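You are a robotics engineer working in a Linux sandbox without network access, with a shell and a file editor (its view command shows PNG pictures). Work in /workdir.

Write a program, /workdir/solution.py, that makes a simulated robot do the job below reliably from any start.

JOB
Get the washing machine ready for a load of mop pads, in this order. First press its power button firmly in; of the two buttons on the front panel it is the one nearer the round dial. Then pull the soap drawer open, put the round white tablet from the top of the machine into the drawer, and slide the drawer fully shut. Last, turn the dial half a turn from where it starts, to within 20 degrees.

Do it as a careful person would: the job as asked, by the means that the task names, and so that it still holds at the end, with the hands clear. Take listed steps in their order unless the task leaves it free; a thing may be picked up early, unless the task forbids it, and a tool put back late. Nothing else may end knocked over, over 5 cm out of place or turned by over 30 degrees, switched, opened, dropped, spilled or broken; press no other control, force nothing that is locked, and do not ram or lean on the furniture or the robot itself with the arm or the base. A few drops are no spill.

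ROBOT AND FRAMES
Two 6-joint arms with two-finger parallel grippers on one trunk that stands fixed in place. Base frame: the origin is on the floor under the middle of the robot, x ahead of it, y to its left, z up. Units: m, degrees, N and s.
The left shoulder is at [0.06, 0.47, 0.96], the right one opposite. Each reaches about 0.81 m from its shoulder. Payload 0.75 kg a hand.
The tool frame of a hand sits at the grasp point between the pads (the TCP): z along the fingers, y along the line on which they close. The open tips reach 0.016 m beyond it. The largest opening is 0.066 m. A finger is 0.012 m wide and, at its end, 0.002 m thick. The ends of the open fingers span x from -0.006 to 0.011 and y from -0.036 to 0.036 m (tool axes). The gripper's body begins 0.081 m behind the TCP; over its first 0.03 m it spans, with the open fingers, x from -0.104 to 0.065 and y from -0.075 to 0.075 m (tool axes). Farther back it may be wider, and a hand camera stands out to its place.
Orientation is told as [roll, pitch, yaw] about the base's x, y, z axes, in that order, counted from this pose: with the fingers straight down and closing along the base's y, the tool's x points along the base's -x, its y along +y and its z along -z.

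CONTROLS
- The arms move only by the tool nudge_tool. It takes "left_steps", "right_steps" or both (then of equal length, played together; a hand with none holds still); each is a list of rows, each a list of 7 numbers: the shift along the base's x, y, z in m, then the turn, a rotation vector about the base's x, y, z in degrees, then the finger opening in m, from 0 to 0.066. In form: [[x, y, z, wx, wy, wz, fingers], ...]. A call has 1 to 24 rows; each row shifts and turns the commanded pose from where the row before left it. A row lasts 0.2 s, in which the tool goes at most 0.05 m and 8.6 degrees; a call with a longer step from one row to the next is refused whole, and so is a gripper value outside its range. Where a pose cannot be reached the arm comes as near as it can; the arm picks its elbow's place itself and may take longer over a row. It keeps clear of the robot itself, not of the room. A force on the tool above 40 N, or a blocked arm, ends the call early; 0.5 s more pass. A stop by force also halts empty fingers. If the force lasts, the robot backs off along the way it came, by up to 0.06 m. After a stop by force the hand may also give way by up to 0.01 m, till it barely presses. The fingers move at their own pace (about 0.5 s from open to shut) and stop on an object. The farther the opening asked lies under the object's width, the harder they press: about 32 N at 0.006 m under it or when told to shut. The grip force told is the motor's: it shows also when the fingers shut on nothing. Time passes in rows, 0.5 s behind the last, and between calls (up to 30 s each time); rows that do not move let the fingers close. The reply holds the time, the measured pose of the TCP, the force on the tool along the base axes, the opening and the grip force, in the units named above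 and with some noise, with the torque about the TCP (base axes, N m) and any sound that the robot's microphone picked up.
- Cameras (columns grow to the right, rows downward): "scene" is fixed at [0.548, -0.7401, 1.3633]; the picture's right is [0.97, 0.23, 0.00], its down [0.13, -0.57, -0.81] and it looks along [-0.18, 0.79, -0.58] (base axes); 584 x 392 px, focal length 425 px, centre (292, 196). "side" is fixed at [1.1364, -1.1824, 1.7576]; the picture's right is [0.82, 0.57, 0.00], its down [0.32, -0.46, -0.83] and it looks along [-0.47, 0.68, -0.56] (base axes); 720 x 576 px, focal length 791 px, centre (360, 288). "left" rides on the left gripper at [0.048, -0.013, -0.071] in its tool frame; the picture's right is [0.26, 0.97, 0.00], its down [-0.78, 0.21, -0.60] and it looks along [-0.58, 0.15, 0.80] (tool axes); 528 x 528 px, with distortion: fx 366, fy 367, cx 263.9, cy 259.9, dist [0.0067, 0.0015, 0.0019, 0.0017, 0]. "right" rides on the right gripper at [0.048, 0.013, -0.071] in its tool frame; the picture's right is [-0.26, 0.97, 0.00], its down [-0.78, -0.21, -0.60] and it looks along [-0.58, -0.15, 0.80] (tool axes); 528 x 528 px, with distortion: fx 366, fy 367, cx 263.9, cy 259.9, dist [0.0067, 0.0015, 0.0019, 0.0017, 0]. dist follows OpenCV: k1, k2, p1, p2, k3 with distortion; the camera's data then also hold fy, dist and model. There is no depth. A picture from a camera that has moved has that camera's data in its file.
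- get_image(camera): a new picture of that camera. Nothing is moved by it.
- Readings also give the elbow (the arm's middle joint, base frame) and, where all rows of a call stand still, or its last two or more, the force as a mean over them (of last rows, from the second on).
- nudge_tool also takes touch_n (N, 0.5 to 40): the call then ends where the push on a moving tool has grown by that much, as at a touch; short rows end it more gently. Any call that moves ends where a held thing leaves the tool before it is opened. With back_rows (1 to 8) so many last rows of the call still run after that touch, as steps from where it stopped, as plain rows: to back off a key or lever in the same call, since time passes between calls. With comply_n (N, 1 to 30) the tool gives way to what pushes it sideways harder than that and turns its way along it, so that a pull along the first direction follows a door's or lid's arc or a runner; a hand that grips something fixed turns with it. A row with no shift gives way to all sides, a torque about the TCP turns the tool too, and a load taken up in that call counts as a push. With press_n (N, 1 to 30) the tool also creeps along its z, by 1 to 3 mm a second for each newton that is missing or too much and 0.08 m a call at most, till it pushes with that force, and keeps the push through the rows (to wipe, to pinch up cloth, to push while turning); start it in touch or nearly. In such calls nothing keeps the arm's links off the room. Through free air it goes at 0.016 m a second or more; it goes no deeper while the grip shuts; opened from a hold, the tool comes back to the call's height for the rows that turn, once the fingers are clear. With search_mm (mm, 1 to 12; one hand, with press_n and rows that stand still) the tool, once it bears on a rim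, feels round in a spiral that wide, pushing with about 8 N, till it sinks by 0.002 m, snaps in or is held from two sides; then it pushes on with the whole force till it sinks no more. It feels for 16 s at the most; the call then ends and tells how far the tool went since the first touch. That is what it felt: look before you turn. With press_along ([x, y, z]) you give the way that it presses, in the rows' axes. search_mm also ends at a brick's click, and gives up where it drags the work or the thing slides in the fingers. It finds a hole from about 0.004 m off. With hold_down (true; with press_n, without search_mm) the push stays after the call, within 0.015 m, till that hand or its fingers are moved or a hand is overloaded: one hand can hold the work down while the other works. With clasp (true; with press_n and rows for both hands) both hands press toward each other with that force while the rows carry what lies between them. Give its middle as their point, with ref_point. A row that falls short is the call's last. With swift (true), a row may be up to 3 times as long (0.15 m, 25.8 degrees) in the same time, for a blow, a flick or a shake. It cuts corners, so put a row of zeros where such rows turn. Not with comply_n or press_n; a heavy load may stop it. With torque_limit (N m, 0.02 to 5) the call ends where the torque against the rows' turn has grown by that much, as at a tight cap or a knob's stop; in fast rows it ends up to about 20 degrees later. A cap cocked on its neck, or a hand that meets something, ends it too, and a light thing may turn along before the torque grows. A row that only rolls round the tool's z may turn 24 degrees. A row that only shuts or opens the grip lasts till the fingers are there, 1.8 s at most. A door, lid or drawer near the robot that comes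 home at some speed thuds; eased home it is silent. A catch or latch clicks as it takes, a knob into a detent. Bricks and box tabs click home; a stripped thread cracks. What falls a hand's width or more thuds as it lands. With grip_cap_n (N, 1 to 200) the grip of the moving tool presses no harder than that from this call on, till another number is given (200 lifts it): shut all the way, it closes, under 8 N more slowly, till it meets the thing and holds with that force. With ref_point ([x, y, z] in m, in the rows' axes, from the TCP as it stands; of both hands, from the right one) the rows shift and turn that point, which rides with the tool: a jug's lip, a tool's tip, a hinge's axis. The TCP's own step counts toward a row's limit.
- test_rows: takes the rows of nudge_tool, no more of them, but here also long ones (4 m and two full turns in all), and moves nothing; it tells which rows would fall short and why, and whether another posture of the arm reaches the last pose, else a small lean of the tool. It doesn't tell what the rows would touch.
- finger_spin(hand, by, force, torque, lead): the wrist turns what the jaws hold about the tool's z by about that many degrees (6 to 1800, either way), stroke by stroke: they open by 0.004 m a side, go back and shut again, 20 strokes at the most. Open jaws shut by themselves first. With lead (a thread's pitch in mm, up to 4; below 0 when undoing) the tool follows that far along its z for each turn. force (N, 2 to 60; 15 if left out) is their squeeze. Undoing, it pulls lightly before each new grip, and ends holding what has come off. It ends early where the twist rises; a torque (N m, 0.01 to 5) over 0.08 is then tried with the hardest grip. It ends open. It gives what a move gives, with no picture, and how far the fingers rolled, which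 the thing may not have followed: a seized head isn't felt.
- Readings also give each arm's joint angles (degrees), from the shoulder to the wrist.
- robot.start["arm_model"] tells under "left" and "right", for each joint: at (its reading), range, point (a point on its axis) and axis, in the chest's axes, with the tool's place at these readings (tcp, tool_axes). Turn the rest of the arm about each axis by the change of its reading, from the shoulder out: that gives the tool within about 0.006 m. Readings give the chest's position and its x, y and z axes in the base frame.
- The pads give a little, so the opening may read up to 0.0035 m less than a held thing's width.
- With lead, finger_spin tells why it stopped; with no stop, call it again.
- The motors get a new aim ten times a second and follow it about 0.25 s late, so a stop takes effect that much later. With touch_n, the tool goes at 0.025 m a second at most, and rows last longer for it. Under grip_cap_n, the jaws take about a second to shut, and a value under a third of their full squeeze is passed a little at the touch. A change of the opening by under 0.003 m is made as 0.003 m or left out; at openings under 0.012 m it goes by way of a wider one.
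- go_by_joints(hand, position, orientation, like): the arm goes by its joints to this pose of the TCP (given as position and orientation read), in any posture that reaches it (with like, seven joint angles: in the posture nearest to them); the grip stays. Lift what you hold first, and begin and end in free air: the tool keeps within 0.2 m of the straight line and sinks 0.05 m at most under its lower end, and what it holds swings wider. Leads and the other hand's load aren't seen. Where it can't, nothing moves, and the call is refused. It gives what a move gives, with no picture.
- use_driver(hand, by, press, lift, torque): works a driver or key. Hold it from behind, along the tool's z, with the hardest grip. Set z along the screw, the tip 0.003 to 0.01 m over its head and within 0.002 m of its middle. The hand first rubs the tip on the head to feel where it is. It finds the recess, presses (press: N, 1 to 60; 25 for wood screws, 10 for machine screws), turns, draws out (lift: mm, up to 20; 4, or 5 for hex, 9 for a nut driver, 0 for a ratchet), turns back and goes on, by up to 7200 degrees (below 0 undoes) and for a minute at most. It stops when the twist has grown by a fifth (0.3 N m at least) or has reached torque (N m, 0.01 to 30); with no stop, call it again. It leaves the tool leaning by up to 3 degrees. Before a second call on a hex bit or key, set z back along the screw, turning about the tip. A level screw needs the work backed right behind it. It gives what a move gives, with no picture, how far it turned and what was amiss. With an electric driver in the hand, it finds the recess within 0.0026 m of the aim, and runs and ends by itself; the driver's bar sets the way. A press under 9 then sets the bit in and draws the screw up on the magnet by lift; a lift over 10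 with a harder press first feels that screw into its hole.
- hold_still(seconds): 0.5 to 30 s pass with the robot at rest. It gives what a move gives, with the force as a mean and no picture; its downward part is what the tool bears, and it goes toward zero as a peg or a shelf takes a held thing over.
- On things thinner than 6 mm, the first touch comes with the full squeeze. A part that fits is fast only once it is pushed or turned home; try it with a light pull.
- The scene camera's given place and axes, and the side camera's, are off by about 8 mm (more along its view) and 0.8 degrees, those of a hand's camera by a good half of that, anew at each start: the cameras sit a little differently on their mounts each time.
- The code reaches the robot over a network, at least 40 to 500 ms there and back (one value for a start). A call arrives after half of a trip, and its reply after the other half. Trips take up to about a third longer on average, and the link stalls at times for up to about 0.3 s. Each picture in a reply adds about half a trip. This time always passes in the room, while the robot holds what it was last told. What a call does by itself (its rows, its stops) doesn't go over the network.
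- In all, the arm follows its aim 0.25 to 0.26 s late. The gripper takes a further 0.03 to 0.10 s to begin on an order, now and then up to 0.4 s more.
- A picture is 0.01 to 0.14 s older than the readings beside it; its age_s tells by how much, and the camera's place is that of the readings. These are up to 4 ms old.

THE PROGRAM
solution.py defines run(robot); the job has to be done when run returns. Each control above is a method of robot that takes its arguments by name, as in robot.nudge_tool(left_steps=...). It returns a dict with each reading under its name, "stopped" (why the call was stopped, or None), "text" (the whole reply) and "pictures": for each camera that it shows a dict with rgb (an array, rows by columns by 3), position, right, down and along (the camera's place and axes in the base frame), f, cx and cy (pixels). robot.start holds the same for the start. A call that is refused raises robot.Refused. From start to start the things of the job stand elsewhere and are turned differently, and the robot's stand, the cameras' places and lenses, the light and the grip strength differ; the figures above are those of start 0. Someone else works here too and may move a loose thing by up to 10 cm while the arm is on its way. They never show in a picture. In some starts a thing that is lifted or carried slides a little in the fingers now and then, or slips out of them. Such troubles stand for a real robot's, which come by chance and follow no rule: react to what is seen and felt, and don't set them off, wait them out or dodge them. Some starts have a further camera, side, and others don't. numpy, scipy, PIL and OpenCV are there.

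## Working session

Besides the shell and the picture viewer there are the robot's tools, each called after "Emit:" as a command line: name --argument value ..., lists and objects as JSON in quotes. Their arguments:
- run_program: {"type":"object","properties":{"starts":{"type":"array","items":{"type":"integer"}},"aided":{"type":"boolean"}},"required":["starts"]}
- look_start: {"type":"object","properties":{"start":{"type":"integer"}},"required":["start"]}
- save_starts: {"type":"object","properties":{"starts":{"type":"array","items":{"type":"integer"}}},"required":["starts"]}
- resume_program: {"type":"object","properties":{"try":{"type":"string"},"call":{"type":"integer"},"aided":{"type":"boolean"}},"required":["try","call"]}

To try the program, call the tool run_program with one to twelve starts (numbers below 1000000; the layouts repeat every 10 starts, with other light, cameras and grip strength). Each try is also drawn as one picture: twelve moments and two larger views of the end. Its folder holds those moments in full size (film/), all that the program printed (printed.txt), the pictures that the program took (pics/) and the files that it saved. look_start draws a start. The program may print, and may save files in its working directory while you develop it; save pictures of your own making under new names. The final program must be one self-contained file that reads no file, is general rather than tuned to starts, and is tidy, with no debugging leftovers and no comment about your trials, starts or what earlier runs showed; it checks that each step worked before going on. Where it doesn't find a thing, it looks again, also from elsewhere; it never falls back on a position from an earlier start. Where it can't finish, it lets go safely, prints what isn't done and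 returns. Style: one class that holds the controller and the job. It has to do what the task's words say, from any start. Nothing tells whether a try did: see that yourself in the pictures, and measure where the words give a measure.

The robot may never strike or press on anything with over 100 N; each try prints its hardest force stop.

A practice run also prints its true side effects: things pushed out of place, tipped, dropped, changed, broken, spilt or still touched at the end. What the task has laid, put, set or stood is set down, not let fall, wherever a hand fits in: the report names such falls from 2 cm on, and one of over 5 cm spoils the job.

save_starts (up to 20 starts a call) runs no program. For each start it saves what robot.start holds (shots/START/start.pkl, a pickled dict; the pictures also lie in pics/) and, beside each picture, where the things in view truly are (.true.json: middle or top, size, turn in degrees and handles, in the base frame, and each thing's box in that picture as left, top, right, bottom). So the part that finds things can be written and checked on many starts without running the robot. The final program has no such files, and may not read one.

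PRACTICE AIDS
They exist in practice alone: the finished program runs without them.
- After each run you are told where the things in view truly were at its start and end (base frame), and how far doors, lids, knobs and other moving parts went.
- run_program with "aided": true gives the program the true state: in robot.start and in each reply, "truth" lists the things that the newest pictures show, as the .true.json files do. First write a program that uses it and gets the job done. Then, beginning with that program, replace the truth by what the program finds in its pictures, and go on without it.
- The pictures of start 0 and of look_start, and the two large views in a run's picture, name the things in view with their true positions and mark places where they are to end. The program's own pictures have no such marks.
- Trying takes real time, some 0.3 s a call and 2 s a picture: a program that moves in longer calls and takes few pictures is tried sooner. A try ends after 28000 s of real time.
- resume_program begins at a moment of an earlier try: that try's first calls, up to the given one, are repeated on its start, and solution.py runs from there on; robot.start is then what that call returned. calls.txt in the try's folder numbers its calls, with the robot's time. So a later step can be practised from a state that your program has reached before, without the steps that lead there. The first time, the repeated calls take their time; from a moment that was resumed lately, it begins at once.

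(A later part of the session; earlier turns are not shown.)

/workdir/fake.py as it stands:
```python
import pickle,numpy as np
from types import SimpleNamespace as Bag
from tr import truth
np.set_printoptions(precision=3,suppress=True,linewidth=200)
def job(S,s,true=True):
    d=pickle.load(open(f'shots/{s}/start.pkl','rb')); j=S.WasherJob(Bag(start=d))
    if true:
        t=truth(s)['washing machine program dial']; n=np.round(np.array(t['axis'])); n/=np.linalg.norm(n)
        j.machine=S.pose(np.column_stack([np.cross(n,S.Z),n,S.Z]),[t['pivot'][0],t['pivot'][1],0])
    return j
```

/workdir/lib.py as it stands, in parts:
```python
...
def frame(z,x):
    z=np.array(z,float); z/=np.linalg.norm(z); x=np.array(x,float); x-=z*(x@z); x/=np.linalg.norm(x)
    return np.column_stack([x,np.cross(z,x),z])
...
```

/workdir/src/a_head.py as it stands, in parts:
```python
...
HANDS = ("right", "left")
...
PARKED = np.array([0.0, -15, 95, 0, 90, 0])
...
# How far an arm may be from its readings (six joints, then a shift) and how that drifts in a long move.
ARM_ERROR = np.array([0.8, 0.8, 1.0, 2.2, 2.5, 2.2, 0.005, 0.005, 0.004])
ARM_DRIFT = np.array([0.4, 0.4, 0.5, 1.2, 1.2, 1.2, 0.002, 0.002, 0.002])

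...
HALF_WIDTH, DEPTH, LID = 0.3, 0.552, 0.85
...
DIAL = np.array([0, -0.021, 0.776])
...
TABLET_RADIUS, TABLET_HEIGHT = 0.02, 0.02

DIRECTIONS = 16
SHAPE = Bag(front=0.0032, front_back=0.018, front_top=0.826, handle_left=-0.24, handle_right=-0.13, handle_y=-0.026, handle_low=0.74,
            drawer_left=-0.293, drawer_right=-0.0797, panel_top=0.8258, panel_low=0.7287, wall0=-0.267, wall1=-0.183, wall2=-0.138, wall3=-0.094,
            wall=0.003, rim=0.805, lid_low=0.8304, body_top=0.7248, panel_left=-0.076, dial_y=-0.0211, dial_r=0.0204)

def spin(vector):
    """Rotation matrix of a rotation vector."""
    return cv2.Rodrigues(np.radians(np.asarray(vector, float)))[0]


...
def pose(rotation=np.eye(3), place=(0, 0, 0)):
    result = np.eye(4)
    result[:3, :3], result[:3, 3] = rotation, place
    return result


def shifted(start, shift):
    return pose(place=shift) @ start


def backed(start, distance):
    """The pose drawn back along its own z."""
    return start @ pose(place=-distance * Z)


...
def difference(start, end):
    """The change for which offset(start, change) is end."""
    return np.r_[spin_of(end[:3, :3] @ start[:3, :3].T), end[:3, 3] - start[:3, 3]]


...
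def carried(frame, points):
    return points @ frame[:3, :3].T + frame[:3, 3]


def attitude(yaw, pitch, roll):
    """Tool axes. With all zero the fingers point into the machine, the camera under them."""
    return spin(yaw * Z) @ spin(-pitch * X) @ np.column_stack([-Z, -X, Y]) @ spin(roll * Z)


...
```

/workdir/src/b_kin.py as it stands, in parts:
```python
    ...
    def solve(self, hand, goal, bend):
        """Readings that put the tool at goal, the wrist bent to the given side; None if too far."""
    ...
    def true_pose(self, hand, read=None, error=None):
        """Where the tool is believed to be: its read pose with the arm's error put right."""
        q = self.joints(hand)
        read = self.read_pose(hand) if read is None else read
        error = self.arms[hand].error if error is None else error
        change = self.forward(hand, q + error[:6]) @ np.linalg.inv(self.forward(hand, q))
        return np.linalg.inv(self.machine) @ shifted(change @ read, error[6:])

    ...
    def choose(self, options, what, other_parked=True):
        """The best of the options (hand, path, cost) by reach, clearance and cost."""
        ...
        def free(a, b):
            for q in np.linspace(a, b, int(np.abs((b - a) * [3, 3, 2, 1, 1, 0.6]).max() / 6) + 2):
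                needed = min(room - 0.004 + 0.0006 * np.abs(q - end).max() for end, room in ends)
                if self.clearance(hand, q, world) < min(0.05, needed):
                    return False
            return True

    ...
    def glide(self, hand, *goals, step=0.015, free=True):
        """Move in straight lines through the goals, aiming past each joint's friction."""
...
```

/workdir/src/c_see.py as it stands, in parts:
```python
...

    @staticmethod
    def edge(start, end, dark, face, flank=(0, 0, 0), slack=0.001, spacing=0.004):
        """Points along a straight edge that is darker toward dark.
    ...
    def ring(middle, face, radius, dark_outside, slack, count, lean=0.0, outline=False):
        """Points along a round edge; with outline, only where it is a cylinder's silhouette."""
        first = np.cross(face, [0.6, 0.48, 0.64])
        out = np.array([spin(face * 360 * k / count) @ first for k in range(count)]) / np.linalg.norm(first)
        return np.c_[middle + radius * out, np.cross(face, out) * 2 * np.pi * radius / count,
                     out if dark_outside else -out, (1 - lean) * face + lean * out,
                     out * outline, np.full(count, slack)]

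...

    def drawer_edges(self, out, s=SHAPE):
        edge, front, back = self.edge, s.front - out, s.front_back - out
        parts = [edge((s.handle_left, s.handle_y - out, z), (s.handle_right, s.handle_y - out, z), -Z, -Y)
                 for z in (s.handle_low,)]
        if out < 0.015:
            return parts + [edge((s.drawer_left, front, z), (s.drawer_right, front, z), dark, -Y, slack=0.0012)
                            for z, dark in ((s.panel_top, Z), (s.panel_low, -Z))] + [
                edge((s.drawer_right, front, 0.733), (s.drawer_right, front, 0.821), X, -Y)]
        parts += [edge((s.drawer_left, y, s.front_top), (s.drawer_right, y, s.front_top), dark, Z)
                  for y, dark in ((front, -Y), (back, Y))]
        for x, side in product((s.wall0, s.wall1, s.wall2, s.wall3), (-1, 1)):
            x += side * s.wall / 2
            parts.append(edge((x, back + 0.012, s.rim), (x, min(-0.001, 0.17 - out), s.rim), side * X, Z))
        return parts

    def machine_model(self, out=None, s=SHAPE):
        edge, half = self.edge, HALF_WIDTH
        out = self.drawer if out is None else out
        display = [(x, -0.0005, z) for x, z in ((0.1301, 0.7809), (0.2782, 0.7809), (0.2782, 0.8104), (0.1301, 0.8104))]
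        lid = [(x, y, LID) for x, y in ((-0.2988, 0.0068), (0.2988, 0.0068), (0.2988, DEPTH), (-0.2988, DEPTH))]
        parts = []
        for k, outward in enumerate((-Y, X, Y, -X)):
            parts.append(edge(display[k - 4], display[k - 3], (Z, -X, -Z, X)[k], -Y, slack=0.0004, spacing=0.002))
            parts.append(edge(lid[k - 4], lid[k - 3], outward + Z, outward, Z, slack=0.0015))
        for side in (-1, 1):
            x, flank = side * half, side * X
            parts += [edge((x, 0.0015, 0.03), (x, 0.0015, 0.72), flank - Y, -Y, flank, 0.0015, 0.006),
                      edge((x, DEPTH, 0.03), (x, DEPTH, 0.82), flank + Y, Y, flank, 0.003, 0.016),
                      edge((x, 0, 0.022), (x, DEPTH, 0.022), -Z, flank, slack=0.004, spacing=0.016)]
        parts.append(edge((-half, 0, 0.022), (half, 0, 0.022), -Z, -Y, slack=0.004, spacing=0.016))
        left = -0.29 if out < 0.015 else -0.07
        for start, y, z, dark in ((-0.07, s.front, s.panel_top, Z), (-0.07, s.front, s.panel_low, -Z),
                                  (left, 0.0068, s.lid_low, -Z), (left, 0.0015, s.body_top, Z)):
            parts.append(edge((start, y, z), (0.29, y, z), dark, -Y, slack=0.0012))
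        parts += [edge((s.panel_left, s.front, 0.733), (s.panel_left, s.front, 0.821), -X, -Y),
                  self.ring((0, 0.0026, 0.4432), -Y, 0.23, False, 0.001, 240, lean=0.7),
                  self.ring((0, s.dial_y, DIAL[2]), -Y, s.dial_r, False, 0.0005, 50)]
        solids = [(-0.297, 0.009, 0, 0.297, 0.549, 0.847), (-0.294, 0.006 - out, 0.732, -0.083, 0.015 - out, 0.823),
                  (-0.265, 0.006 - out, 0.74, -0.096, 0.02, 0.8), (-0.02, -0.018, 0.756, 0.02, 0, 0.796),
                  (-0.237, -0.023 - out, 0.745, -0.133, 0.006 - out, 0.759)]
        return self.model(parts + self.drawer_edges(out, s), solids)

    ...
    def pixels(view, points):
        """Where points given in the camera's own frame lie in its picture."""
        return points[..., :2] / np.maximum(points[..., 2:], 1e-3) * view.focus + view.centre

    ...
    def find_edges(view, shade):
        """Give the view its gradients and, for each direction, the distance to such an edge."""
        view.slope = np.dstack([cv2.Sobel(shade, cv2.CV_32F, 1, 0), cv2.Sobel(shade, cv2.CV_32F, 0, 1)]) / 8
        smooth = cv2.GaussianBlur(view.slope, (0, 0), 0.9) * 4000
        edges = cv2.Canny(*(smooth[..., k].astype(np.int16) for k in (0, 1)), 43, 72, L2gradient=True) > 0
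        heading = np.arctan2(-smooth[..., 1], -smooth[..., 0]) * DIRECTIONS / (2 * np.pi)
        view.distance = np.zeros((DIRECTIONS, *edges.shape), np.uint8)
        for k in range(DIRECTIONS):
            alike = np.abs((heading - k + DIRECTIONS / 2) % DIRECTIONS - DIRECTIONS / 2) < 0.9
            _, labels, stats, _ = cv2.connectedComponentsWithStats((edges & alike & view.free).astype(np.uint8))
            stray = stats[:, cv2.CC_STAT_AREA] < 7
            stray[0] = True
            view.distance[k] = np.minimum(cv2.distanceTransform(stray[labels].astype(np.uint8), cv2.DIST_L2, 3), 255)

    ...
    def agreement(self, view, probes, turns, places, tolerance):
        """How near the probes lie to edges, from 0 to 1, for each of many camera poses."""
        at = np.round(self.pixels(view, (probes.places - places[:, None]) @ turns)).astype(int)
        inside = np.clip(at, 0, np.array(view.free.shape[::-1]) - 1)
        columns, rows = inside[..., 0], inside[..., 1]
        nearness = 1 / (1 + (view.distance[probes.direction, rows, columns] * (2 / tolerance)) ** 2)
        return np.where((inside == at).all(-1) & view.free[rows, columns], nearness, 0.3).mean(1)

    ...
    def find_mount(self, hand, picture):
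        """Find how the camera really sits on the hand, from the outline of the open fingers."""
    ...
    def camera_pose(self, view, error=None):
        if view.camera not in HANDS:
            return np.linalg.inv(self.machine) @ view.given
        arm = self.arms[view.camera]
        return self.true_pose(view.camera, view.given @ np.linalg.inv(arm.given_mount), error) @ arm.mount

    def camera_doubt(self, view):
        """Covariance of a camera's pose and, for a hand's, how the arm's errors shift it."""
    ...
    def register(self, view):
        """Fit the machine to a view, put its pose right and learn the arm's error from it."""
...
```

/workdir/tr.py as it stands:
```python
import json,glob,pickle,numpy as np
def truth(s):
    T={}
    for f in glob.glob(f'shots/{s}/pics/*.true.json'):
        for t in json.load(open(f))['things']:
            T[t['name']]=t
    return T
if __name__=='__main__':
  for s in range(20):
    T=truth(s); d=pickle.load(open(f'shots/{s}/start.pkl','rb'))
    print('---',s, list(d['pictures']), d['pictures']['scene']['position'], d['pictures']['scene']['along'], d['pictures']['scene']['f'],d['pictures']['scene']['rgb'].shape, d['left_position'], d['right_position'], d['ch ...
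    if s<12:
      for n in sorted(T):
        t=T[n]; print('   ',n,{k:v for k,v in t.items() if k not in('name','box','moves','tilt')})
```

View /workdir/pics/m.png

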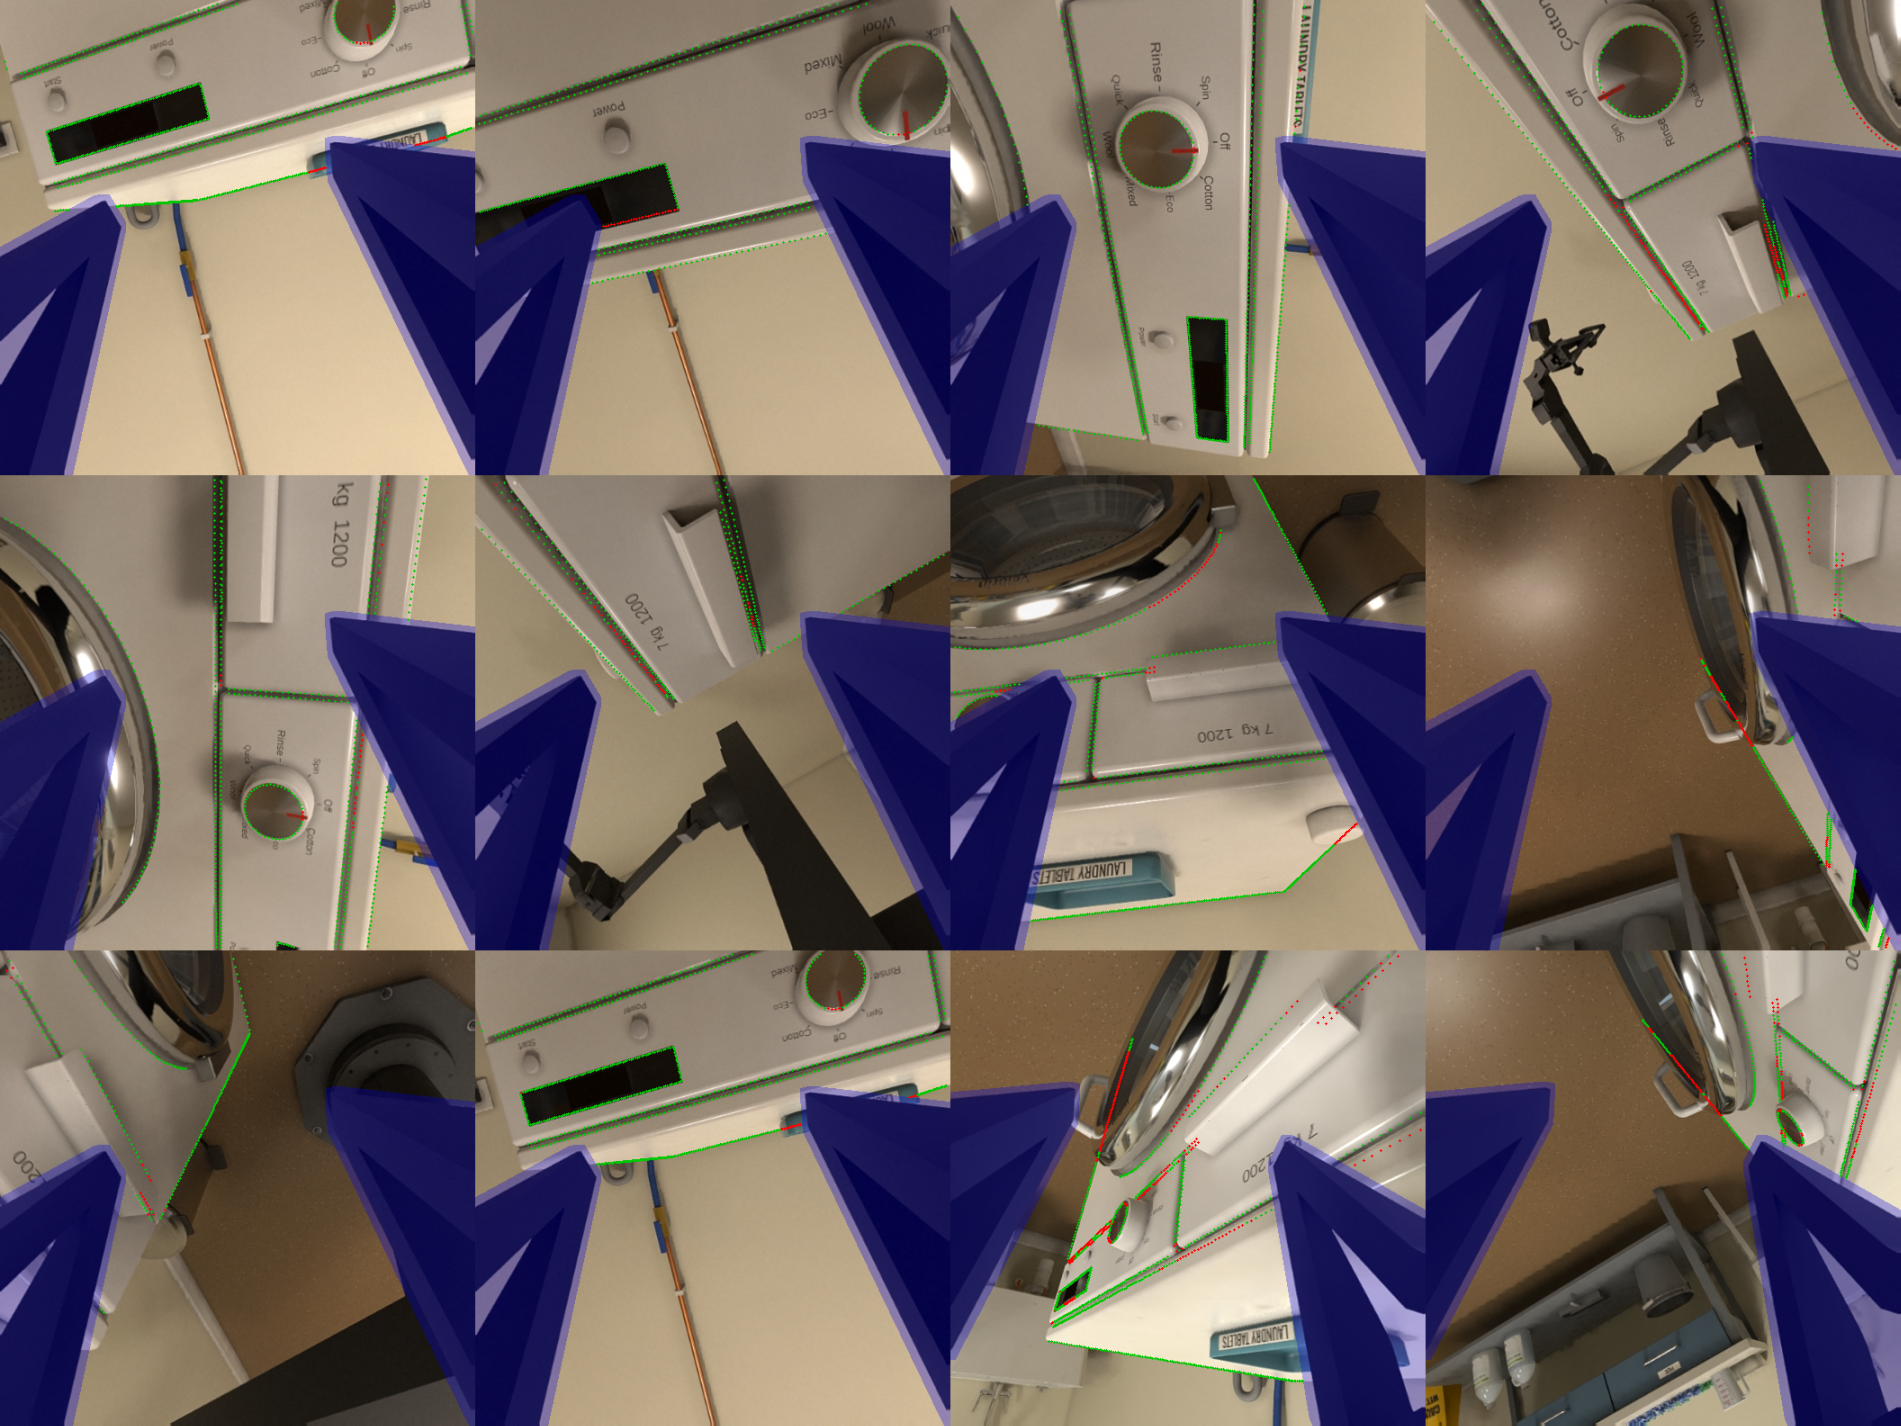

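```bash
cd /workdir/src && cat > d_find.py <<'EOF'
    def look(self, hand):
        """A registered picture from a hand, which steps back to look again if need be."""
        arm = self.arms[hand]
        for retreat in (0.03, 0.04, 0):
            view = self.view(hand)
            if self.register(view):
                return view
            arm.doubt = arm.doubt + np.diag((ARM_ERROR / 2) ** 2)
            if self.register(view):
                return view
            self.glide(hand, shifted(backed(self.true_pose(hand), retreat), retreat / 2 * Z))
        raise RuntimeError(f"the {hand} camera does not recognise the machine")

    def look_at(self, hands, point, what, distances=(0.22, 0.3), pitches=(60, 75, 90)):
        """Take one of the hands to where its camera has a point in clear view, and look."""
        options = []
        for hand, yaw, pitch, distance in product(hands, range(-120, 121, 20), pitches, distances):
            turn = attitude(yaw, pitch, 0)
            place = point - turn @ [0.048 - 0.42 * distance, 0, distance - 0.071]
            if place[2] > LID + 0.06 or place[1] < -self.drawer - 0.08:
                options.append(Bag(hand=hand, path=[pose(turn, place)], cost=abs(yaw) / 300 + distance))
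        plan = self.choose(options, f"a view of {what}")
        self.go_to(plan)
        return self.look(plan.hand)

    def all_views(self):
        return [self.view(camera) for camera in self.robot.start["pictures"]]

    # ---- Finding things ----

    @staticmethod
    def stand(x, y, yaw):
        return pose(spin(yaw * Z), (x, y, 0))

    def rough_stands(self, views):
        """The likeliest few places (x, y, yaw) of the machine in the base frame."""
        model = self.machine_model()
        for name in ("places", "along", "dark", "face", "flank", "slack", "part"):
            setattr(model, name, getattr(model, name)[::4])
        model.along, model.solids = model.along * 4, model.solids[:1]

        def best_near(middle, steps, tolerance):
            stands = middle + steps
            back = Rotation.from_euler("z", -stands[:, 2:], degrees=True).as_matrix()
            worth = np.zeros(len(stands))
            for view in views:
                probes = self.probes(view, model, np.linalg.inv(self.stand(*middle)) @ view.given, 30, 90)
                if probes:
                    places = (back @ (view.given[:3, 3] - stands * [1, 1, 0])[..., None])[..., 0]
                    loose = tolerance * (2.5 if view.camera in HANDS else 1)
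                    worth += probes.total * (self.agreement(view, probes, back @ view.given[:3, :3], places, loose) - 0.3)
            return worth.max(), stands[worth.argmax()]

        cell = np.array(list(product((-2, -1, 0, 1, 2), (-2, -1, 0, 1, 2), (-1, 0, 1)))) * [0.02, 0.02, 4]
        found = [best_near(np.array(middle), cell, 16) for middle in
                 product(np.arange(0.4, 0.85, 0.1), np.arange(-0.4, 0.45, 0.1), range(-174, 0, 12))]
        found = sorted(found, key=lambda item: -item[0])[:30]
        found = [best_near(best_near(middle, cell / 2, 11)[1], cell / 4, 8) for _, middle in found]
        stands = []
        for _, middle in sorted(found, key=lambda item: -item[0]):
            if all((np.abs(middle - other) > [0.04, 0.04, 6]).any() for other in stands):
                stands.append(middle)
        return stands[:3]

    def fit_stand(self, views, stand):
        """Improve a place of the machine from all views; returns how well it fits, and the place."""
        model = self.machine_model()
        for _ in range(2):
            firmness, pull, matched, total = np.diag([1, 1, 1e-3]), np.zeros(3), 0, 1e-9
            for view in views:
                self.machine = self.stand(*stand)
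                view.pose = self.camera_pose(view)
                doubt = self.camera_doubt(view)[0]
                fit = self.fit(view, model, doubt)
                if fit is None:
                    continue
                matched += fit.share * fit.seen.weight.sum()
                total += fit.seen.weight.sum()
                if fit.share > 0.45:
                    effect = np.column_stack([
                        difference(view.pose, np.linalg.inv(self.stand(*(stand + step))) @ self.machine @ view.pose) / 1e-4
                        for step in 1e-4 * np.eye(3)])
                    gain = effect.T @ np.linalg.inv(doubt)
                    firmness += gain @ (doubt - fit.doubt) @ gain.T
                    pull += gain @ fit.change
            stand = stand + np.linalg.solve(firmness, pull)
        return Bag(stand=stand, share=matched / total, worth=matched - 0.4 * total)

    def find_machine(self):
        """Place the machine from all cameras, and note the tray and the tablet on it."""
        pictures = self.robot.start["pictures"]
        for hand in HANDS:
            self.find_mount(hand, pictures[hand])
        views = [self.view(camera, picture) for camera, picture in pictures.items()]
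        for swing in (20, -20, None):
            best = max((self.fit_stand(views, stand) for stand in self.rough_stands(views)), key=lambda fit: fit.worth)
            self.machine = self.stand(*best.stand)
            if best.share > 0.58 and best.worth > 8:
                self.survey_lid(views)
                return
            if swing is None:
                raise RuntimeError("the machine was not found")
            for hand in HANDS:
                self.go_by_joints(hand, PARKED + [25 + swing, 0, 0, 0, -10, 25])
            views = self.all_views()

    def from_above(self, view, image, low, high):
        """An image redrawn on the level rectangle between two corners, and where it is in view."""
        x, y = np.meshgrid(np.arange(low[0], high[0], GRID), np.arange(low[1], high[1], GRID))
        local = carried(np.linalg.inv(view.pose), np.dstack([x, y, np.full(x.shape, low[2])]))
        at = np.clip(self.pixels(view, local), -1e4, 1e4).astype(np.float32)
        seen = cv2.remap(view.free.astype(np.uint8), at, None, cv2.INTER_NEAREST) * (local[..., 2] > 0.02)
        return cv2.remap(image, at, None, cv2.INTER_LINEAR), cv2.erode(seen, np.ones((5, 5), np.uint8)) > 0

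    def spot_tablet(self, views, low, high):
        """The middle of the tablet, lying between two corners, from its bright round top; or None."""
        low, high = np.add(low, [-0.03, -0.03, TABLET_HEIGHT]), np.add(high, 0.03)
        x, y = np.meshgrid(*[GRID * np.arange(-16, 17)] * 2)
        rim = np.exp(-((np.hypot(x, y) - TABLET_TOP) / GRID) ** 2)
        inward = [-part * rim / rim.sum() / TABLET_TOP for part in (x, y)]
        votes = surest = 0
        for view in views:
            if view.pose[2, 3] < low[2] + 0.03:
                continue
            light, seen = self.from_above(view, view.light, low, high)
            light = cv2.GaussianBlur(light, (0, 0), 0.8)
            slope = [cv2.Sobel(light, cv2.CV_32F, *order) / 8 for order in ((1, 0), (0, 1))]
            scale = seen / (np.hypot(*slope) + 0.004)
            roundness = sum(cv2.filter2D(part * scale, -1, kernel) for part, kernel in zip(slope, inward))
            roundness = cv2.dilate(roundness, np.ones((3, 3), np.uint8))
            votes = votes + roundness - 0.2 * cv2.filter2D(seen.astype(np.float32), -1, rim / rim.sum())
            surest = np.maximum(surest, roundness)
        if not np.ndim(votes):
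            return None
        votes = np.where(surest > 0.48, votes, -1)[20:-20, 20:-20]
        row, column = np.unravel_index(votes.argmax(), votes.shape)
        self.last_votes = votes.max(), surest[20:-20, 20:-20][row, column]
        return low + [GRID * (column + 20), GRID * (row + 20), -TABLET_HEIGHT / 2] if votes.max() > 0.2 else None

    def measure_tablet(self, view, middle, axis, slack, lying):
        """The tablet's middle, fitted to a close picture: by its top if lying, else by its outline."""
        faces = [axis] if lying else [axis, -axis]
        model = self.model([self.ring(middle + face * TABLET_HEIGHT / 2, face, TABLET_TOP if lying else TABLET_RADIUS,
                                      True, 0.0003, 90, outline=not lying) for face in faces])
        view.faint = 0.002
        self.find_edges(view, view.light if lying else view.white)
        fit = view.tablet_fit = self.fit(view, model, np.diag(np.r_[np.full(3, 0.01), slack] ** 2))
        view.tablet_model = model
        return middle - fit.change[3:] if fit and fit.share > 0.5 and fit.length > 60 else None

    def survey_lid(self, views):
        """Note where the teal tray and the tablet are on the lid."""
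        for view in views:
            view.pose = self.camera_pose(view)
        views = [view for view in views if self.register(view)]
        low, high = np.array([-HALF_WIDTH, 0, LID]), np.array([HALF_WIDTH, DEPTH, LID])
        corners = []
        for view in views:
            rgb, seen = self.from_above(view, view.rgb.astype(np.float32), low + 0.02 * Z, high)
            teal = seen & (rgb[..., 1:].min(2) > 1.3 * rgb[..., 0] + 6)
            rows, columns = np.nonzero(cv2.morphologyEx(teal.astype(np.uint8), cv2.MORPH_OPEN, np.ones((7, 7))))
            corners += list(low[:2] + GRID * np.c_[columns, rows])
        if corners:
            self.tray = np.percentile(corners, [0.5, 99.5], axis=0) + [[-0.004], [0.004]]
        self.tablet = self.spot_tablet(views, low, high)

    def measure_drawer(self, view):
        """How far the drawer is out in a registered picture, or None if it is not seen."""
        worths = {}
        for out in np.arange(0, 0.205, 0.002):
            model = self.model(self.drawer_edges(out, across=True), self.solids(out))
            probes = self.probes(view, model, view.pose, 0)
            if probes:
                worths[out] = probes.total * (self.agreement(view, probes, view.pose[None, :3, :3], view.pose[None, :3, 3], 5)[0] - 0.3)
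        self.last_drawer = worths
        out = max(worths, key=worths.get, default=None)
        return out if out is not None and worths[out] > 0.8 else None

    def display_is_lit(self, view):
        places = np.array([(x, 0, z) for x in np.arange(0.14, 0.27, 0.001) for z in np.arange(0.786, 0.806, 0.001)])
        rgb = self.colours(view, places)[1]
        self.last_lit = len(rgb), np.percentile(rgb[:, 0], [50, 90, 97]) if len(rgb) else None
        return len(rgb) > 200 and np.percentile(rgb[:, 0], 97) > np.median(rgb[:, 0]) + 110

    def pointer_angle(self, view):
        """Where the dial's red mark points, clockwise from the top; None if it is not seen."""
        angles, radii = (grid.ravel() for grid in np.meshgrid(np.radians(np.arange(360)), np.arange(0.011, 0.022, 0.001)))
        seen, rgb = self.colours(view, DIAL + np.c_[radii * np.sin(angles), 0 * radii - 0.001, radii * np.cos(angles)])
        red = rgb[:, 0] > 2.0 * rgb[:, 1] + 8
        mean = np.exp(1j * angles[seen][red]).sum()
        self.last_pointer = red.sum(), abs(mean)
        return np.degrees(np.angle(mean)) if abs(mean) > max(25, 0.85 * red.sum()) else None

    def colours(self, view, places):
        """Which of the places are in view, and their colours."""
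        at = self.pixels(view, carried(np.linalg.inv(view.pose), places)).round().astype(int)
        seen = ((at >= 0) & (at < view.free.shape[::-1])).all(1)
        seen[seen] = view.free[at[seen, 1], at[seen, 0]]
        return seen, view.rgb[at[seen, 1], at[seen, 0]].astype(float)

EOF
python - <<'EOF'
s=open('c_see.py').read()
a=s.index("    def drawer_edges("); b=s.index("    def machine_model(")
s=s[:a]+'''    def drawer_edges(self, out, across=False, s=SHAPE):
        """The drawer's edges when it is that far out; with across, only those that tell how far."""
        edge, front, back = self.edge, s.front - out, s.front_back - out
        parts = [edge((s.handle_left, s.handle_y - out, s.handle_low), (s.handle_right, s.handle_y - out, s.handle_low), -Z, -Y)]
        if out < 0.015:
            parts += [edge((s.drawer_left, front, z), (s.drawer_right, front, z), dark, -Y, slack=0.0012)
                      for z, dark in ((s.panel_top, Z), (s.panel_low, -Z))]
            return parts + [edge((s.drawer_right, front, 0.733), (s.drawer_right, front, 0.821), X, -Y)]
        parts += [edge((s.drawer_left, y, s.front_top), (s.drawer_right, y, s.front_top), dark, Z)
                  for y, dark in ((s.front_face - out, -Y), (back, Y))]
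        for x, side in product(() if across else (s.wall0, s.wall1, s.wall2, s.wall3), (-1, 1)):
            x += side * s.wall / 2
            parts.append(edge((x, 0.03 - out, s.rim), (x, min(-0.001, 0.17 - out), s.rim), side * X, Z))
        return parts

    @staticmethod
    def solids(out):
        """Boxes just inside the body, door, dial and the drawer's front, tub and handle."""
        return [(-0.297, 0.009, 0, 0.297, 0.549, 0.847), (-0.19, -0.045, 0.32, 0.19, 0, 0.57),
                (-0.12, -0.045, 0.25, 0.12, 0, 0.635), (-0.02, -0.018, 0.756, 0.02, 0, 0.796),
                (-0.294, 0.006 - out, 0.732, -0.083, 0.015 - out, 0.823), (-0.265, 0.006 - out, 0.74, -0.096, 0.02, 0.8),
                (-0.237, -0.023 - out, 0.745, -0.133, 0.006 - out, 0.759)]

'''+s[b:]
a=s.index("        solids = [(-0.297"); b=s.index("    @staticmethod\n    def pixels")
s=s[:a]+"        return self.model(parts + self.drawer_edges(out, s=s), self.solids(out))\n\n"+s[b:]
s=s.replace("edges = cv2.Canny(*(smooth[..., k].astype(np.int16) for k in (0, 1)), 43, 72, L2gradient=True) > 0","edges = cv2.Canny(*cv2.split(smooth.astype(np.int16)), 43, 72, L2gradient=True) > 0")
s=s.replace("(0, 0), 0.9) * 4000","(0, 0), 0.9) * (40 / view.faint)")
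open('c_see.py','w').write(s)
s=open('a_head.py').read()
s=s.replace("DIRECTIONS = 16\n","DIRECTIONS = 16\nGRID = 0.0015\nTABLET_TOP = 0.0195\n").replace("front_back=0.018,","front_face=0.001, front_back=0.018,")
s=s.replace("ARM_DRIFT = np.array([0.4, 0.4, 0.5, 1.2, 1.2, 1.2, 0.002, 0.002, 0.002])","ARM_DRIFT = np.array([0.3, 0.3, 0.4, 0.7, 0.7, 0.7, 0.0015, 0.0015, 0.0015])")
s=s.replace("ARM_ERROR = np.array([0.8, 0.8, 1.0, 2.2, 2.5, 2.2,","ARM_ERROR = np.array([0.7, 0.7, 0.8, 2.8, 2.6, 2.8,")
open('a_head.py','w').write(s)
EOF
cd .. && cat src/a_head.py src/b_kin.py src/c_see.py src/d_find.py > core.py && cat > t_find.py <<'EOF'
import core as S, time, sys, numpy as np
from fake import *
for s in map(int,sys.argv[1:]):
    j=job(S,s); M=j.machine; j.machine=np.eye(4); t=time.time()
    orig=j.fit_stand; log=[]
    def fs(v,st):
        r=orig(v,st); log.append((round(r.share,2),round(r.worth,1))); return r
    j.fit_stand=fs
    j.find_machine(); d=S.difference(M,j.machine); T=truth(s)
    tb=np.array(T['laundry tablet']['centre']); tb=S.carried(np.linalg.inv(M),tb)
    tr=S.carried(np.linalg.inv(M),np.array(T['tablet tray']['centre']))[:2] if 'tablet tray' in T else None
    print(s,'yaw %.2f'%d[2],(d[3:5]*1000).round(1),[tuple(map(float,l)) for l in log],'tab',None if j.tablet is None else ((j.tablet-tb)*1000).round(0),np.round(j.last_votes,2),'tray',j.tray.mean(0),np.diff(j.tray,axis=0)[0],tr,'%.1fs'%(time.time()-t),flush=True)
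EOF
(python t_find.py 0 1 2 3 4 5 6 7 8 9 > /tmp/a.txt 2>&1 & python t_find.py 10 11 12 13 14 15 16 17 18 19 > /tmp/b.txt 2>&1; wait; cat /tmp/a.txt /tmp/b.txt)
```

```text
0 yaw -0.10 [-1.4  0.9] [(0.84, 51.6), (0.62, 26.8), (0.7, 35.3)] tab [-2. -4.  0.] [1.99 0.91] tray [-0.053  0.191] [0.16  0.128] [-0.05   0.185] 10.4s
1 yaw -0.94 [2.8 3.8] [(0.88, 59.1), (0.71, 35.9), (0.51, 10.8)] tab [-2. -4.  0.] [2.03 0.9 ] tray [0.232 0.187] [0.142 0.141] None 11.2s
2 yaw -0.12 [ 5.8 -5.8] [(0.79, 31.2), (0.5, 8.1), (0.58, 14.7)] tab [-5. -1.  0.] [2.62 0.92] tray [0.188 0.191] [0.156 0.128] None 11.4s
3 yaw 0.29 [-5.1  4.4] [(0.78, 41.8), (0.44, 5.0), (0.7, 33.0)] tab [-4. -3.  0.] [2.07 0.91] tray [0.145 0.224] [0.159 0.131] None 11.9s
4 yaw -0.30 [1.4 2. ] [(0.87, 50.4), (0.76, 36.8), (0.76, 40.3)] tab [-3. -4.  0.] [1.34 0.9 ] tray [0.212 0.19 ] [0.151 0.127] None 10.7s
5 yaw 0.02 [ 3.1 -2.5] [(0.81, 37.8), (0.5, 10.9), (0.73, 34.4)] tab [-5. -2.  0.] [2.03 0.88] tray [0.142 0.348] [0.156 0.125] None 11.3s
6 yaw -0.59 [-1.7 -5. ] [(0.86, 40.1), (0.83, 36.3), (0.5, 8.0)] tab [-7.  3.  0.] [1.65 0.85] tray [0.137 0.353] [0.154 0.13 ] None 10.5s
7 yaw -0.07 [ 7.7 -8.2] [(0.83, 29.4), (0.52, 9.0), (0.34, -3.5)] tab [-5. -0.  0.] [1.78 0.92] tray [-0.034  0.187] [0.16  0.139] [-0.032  0.185] 9.9s
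8 yaw 0.05 [-2.7  0.2] [(0.81, 44.5), (0.43, 2.9), (0.6, 22.6)] tab [-0. -5.  0.] [1.31 0.91] tray [0.23  0.178] [0.146 0.154] None 9.7s
9 yaw -0.10 [-1.4  3.1] [(0.76, 42.4), (0.42, 2.9), (0.75, 41.5)] tab [-2. -4.  0.] [2.01 0.87] tray [0.091 0.191] [0.163 0.133] None 10.2s
10 yaw -0.16 [-0.8 -5.2] [(0.85, 30.6), (0.64, 16.0), (0.81, 27.9)] tab [-8.  0.  0.] [1.56 0.78] tray [-0.054  0.188] [0.155 0.127] [-0.05   0.185] 9.2s
11 yaw -0.31 [1.7 6.4] [(0.83, 52.9), (0.64, 29.4), (0.83, 52.5)] tab [-3. -2.  0.] [2.08 0.92] tray [0.236 0.19 ] [0.134 0.13 ] None 10.7s
12 yaw -0.15 [ 2.7 -4.4] [(0.76, 27.3), (0.55, 11.0), (0.5, 7.7)] tab [-6.  2.  0.] [1.55 0.89] tray [0.182 0.203] [0.16  0.098] None 11.3s
13 yaw -0.09 [-3.3  3.2] [(0.76, 38.2), (0.36, -4.4), (0.69, 30.8)] tab [-2. -3.  0.] [2.43 0.93] tray [0.143 0.224] [0.156 0.131] None 11.0s
14 yaw 0.32 [-3.8  6.3] [(0.82, 31.3), (0.58, 12.4), (0.62, 15.2)] tab [-1. -5.  0.] [1.34 0.87] tray [0.215 0.188] [0.163 0.14 ] None 10.7s
15 yaw 0.01 [-1.4 -1.1] [(0.84, 28.3), (0.71, 20.3), (0.51, 7.8)] tab [-3. -1.  0.] [1.85 0.87] tray [0.14  0.346] [0.163 0.136] None 9.9s
16 yaw 0.09 [-6.1 -4.4] [(0.8, 38.1), (0.5, 9.1), (0.78, 36.5)] tab [-7.  1.  0.] [1.4  0.87] tray [0.138 0.349] [0.152 0.147] None 9.7s
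17 yaw -0.28 [-1.5  2.5] [(0.87, 24.8), (0.82, 22.8), (0.67, 16.2)] tab [ 5. -5.  0.] [1.49 0.73] tray [-0.029  0.188] [0.166 0.127] [-0.032  0.185] 9.4s
18 yaw 0.29 [-1.3  4.2] [(0.93, 45.8), (0.73, 28.3), (0.88, 41.8)] tab [-3. -2.  0.] [2.  0.9] tray [0.226 0.183] [0.154 0.143] None 9.5s
19 yaw -0.25 [-1.3 -3.1] [(0.81, 43.1), (0.47, 7.8), (0.7, 32.4)] tab [-5. -2.  0.] [2.04 0.88] tray [0.088 0.186] [0.157 0.134] None 9.8s
```

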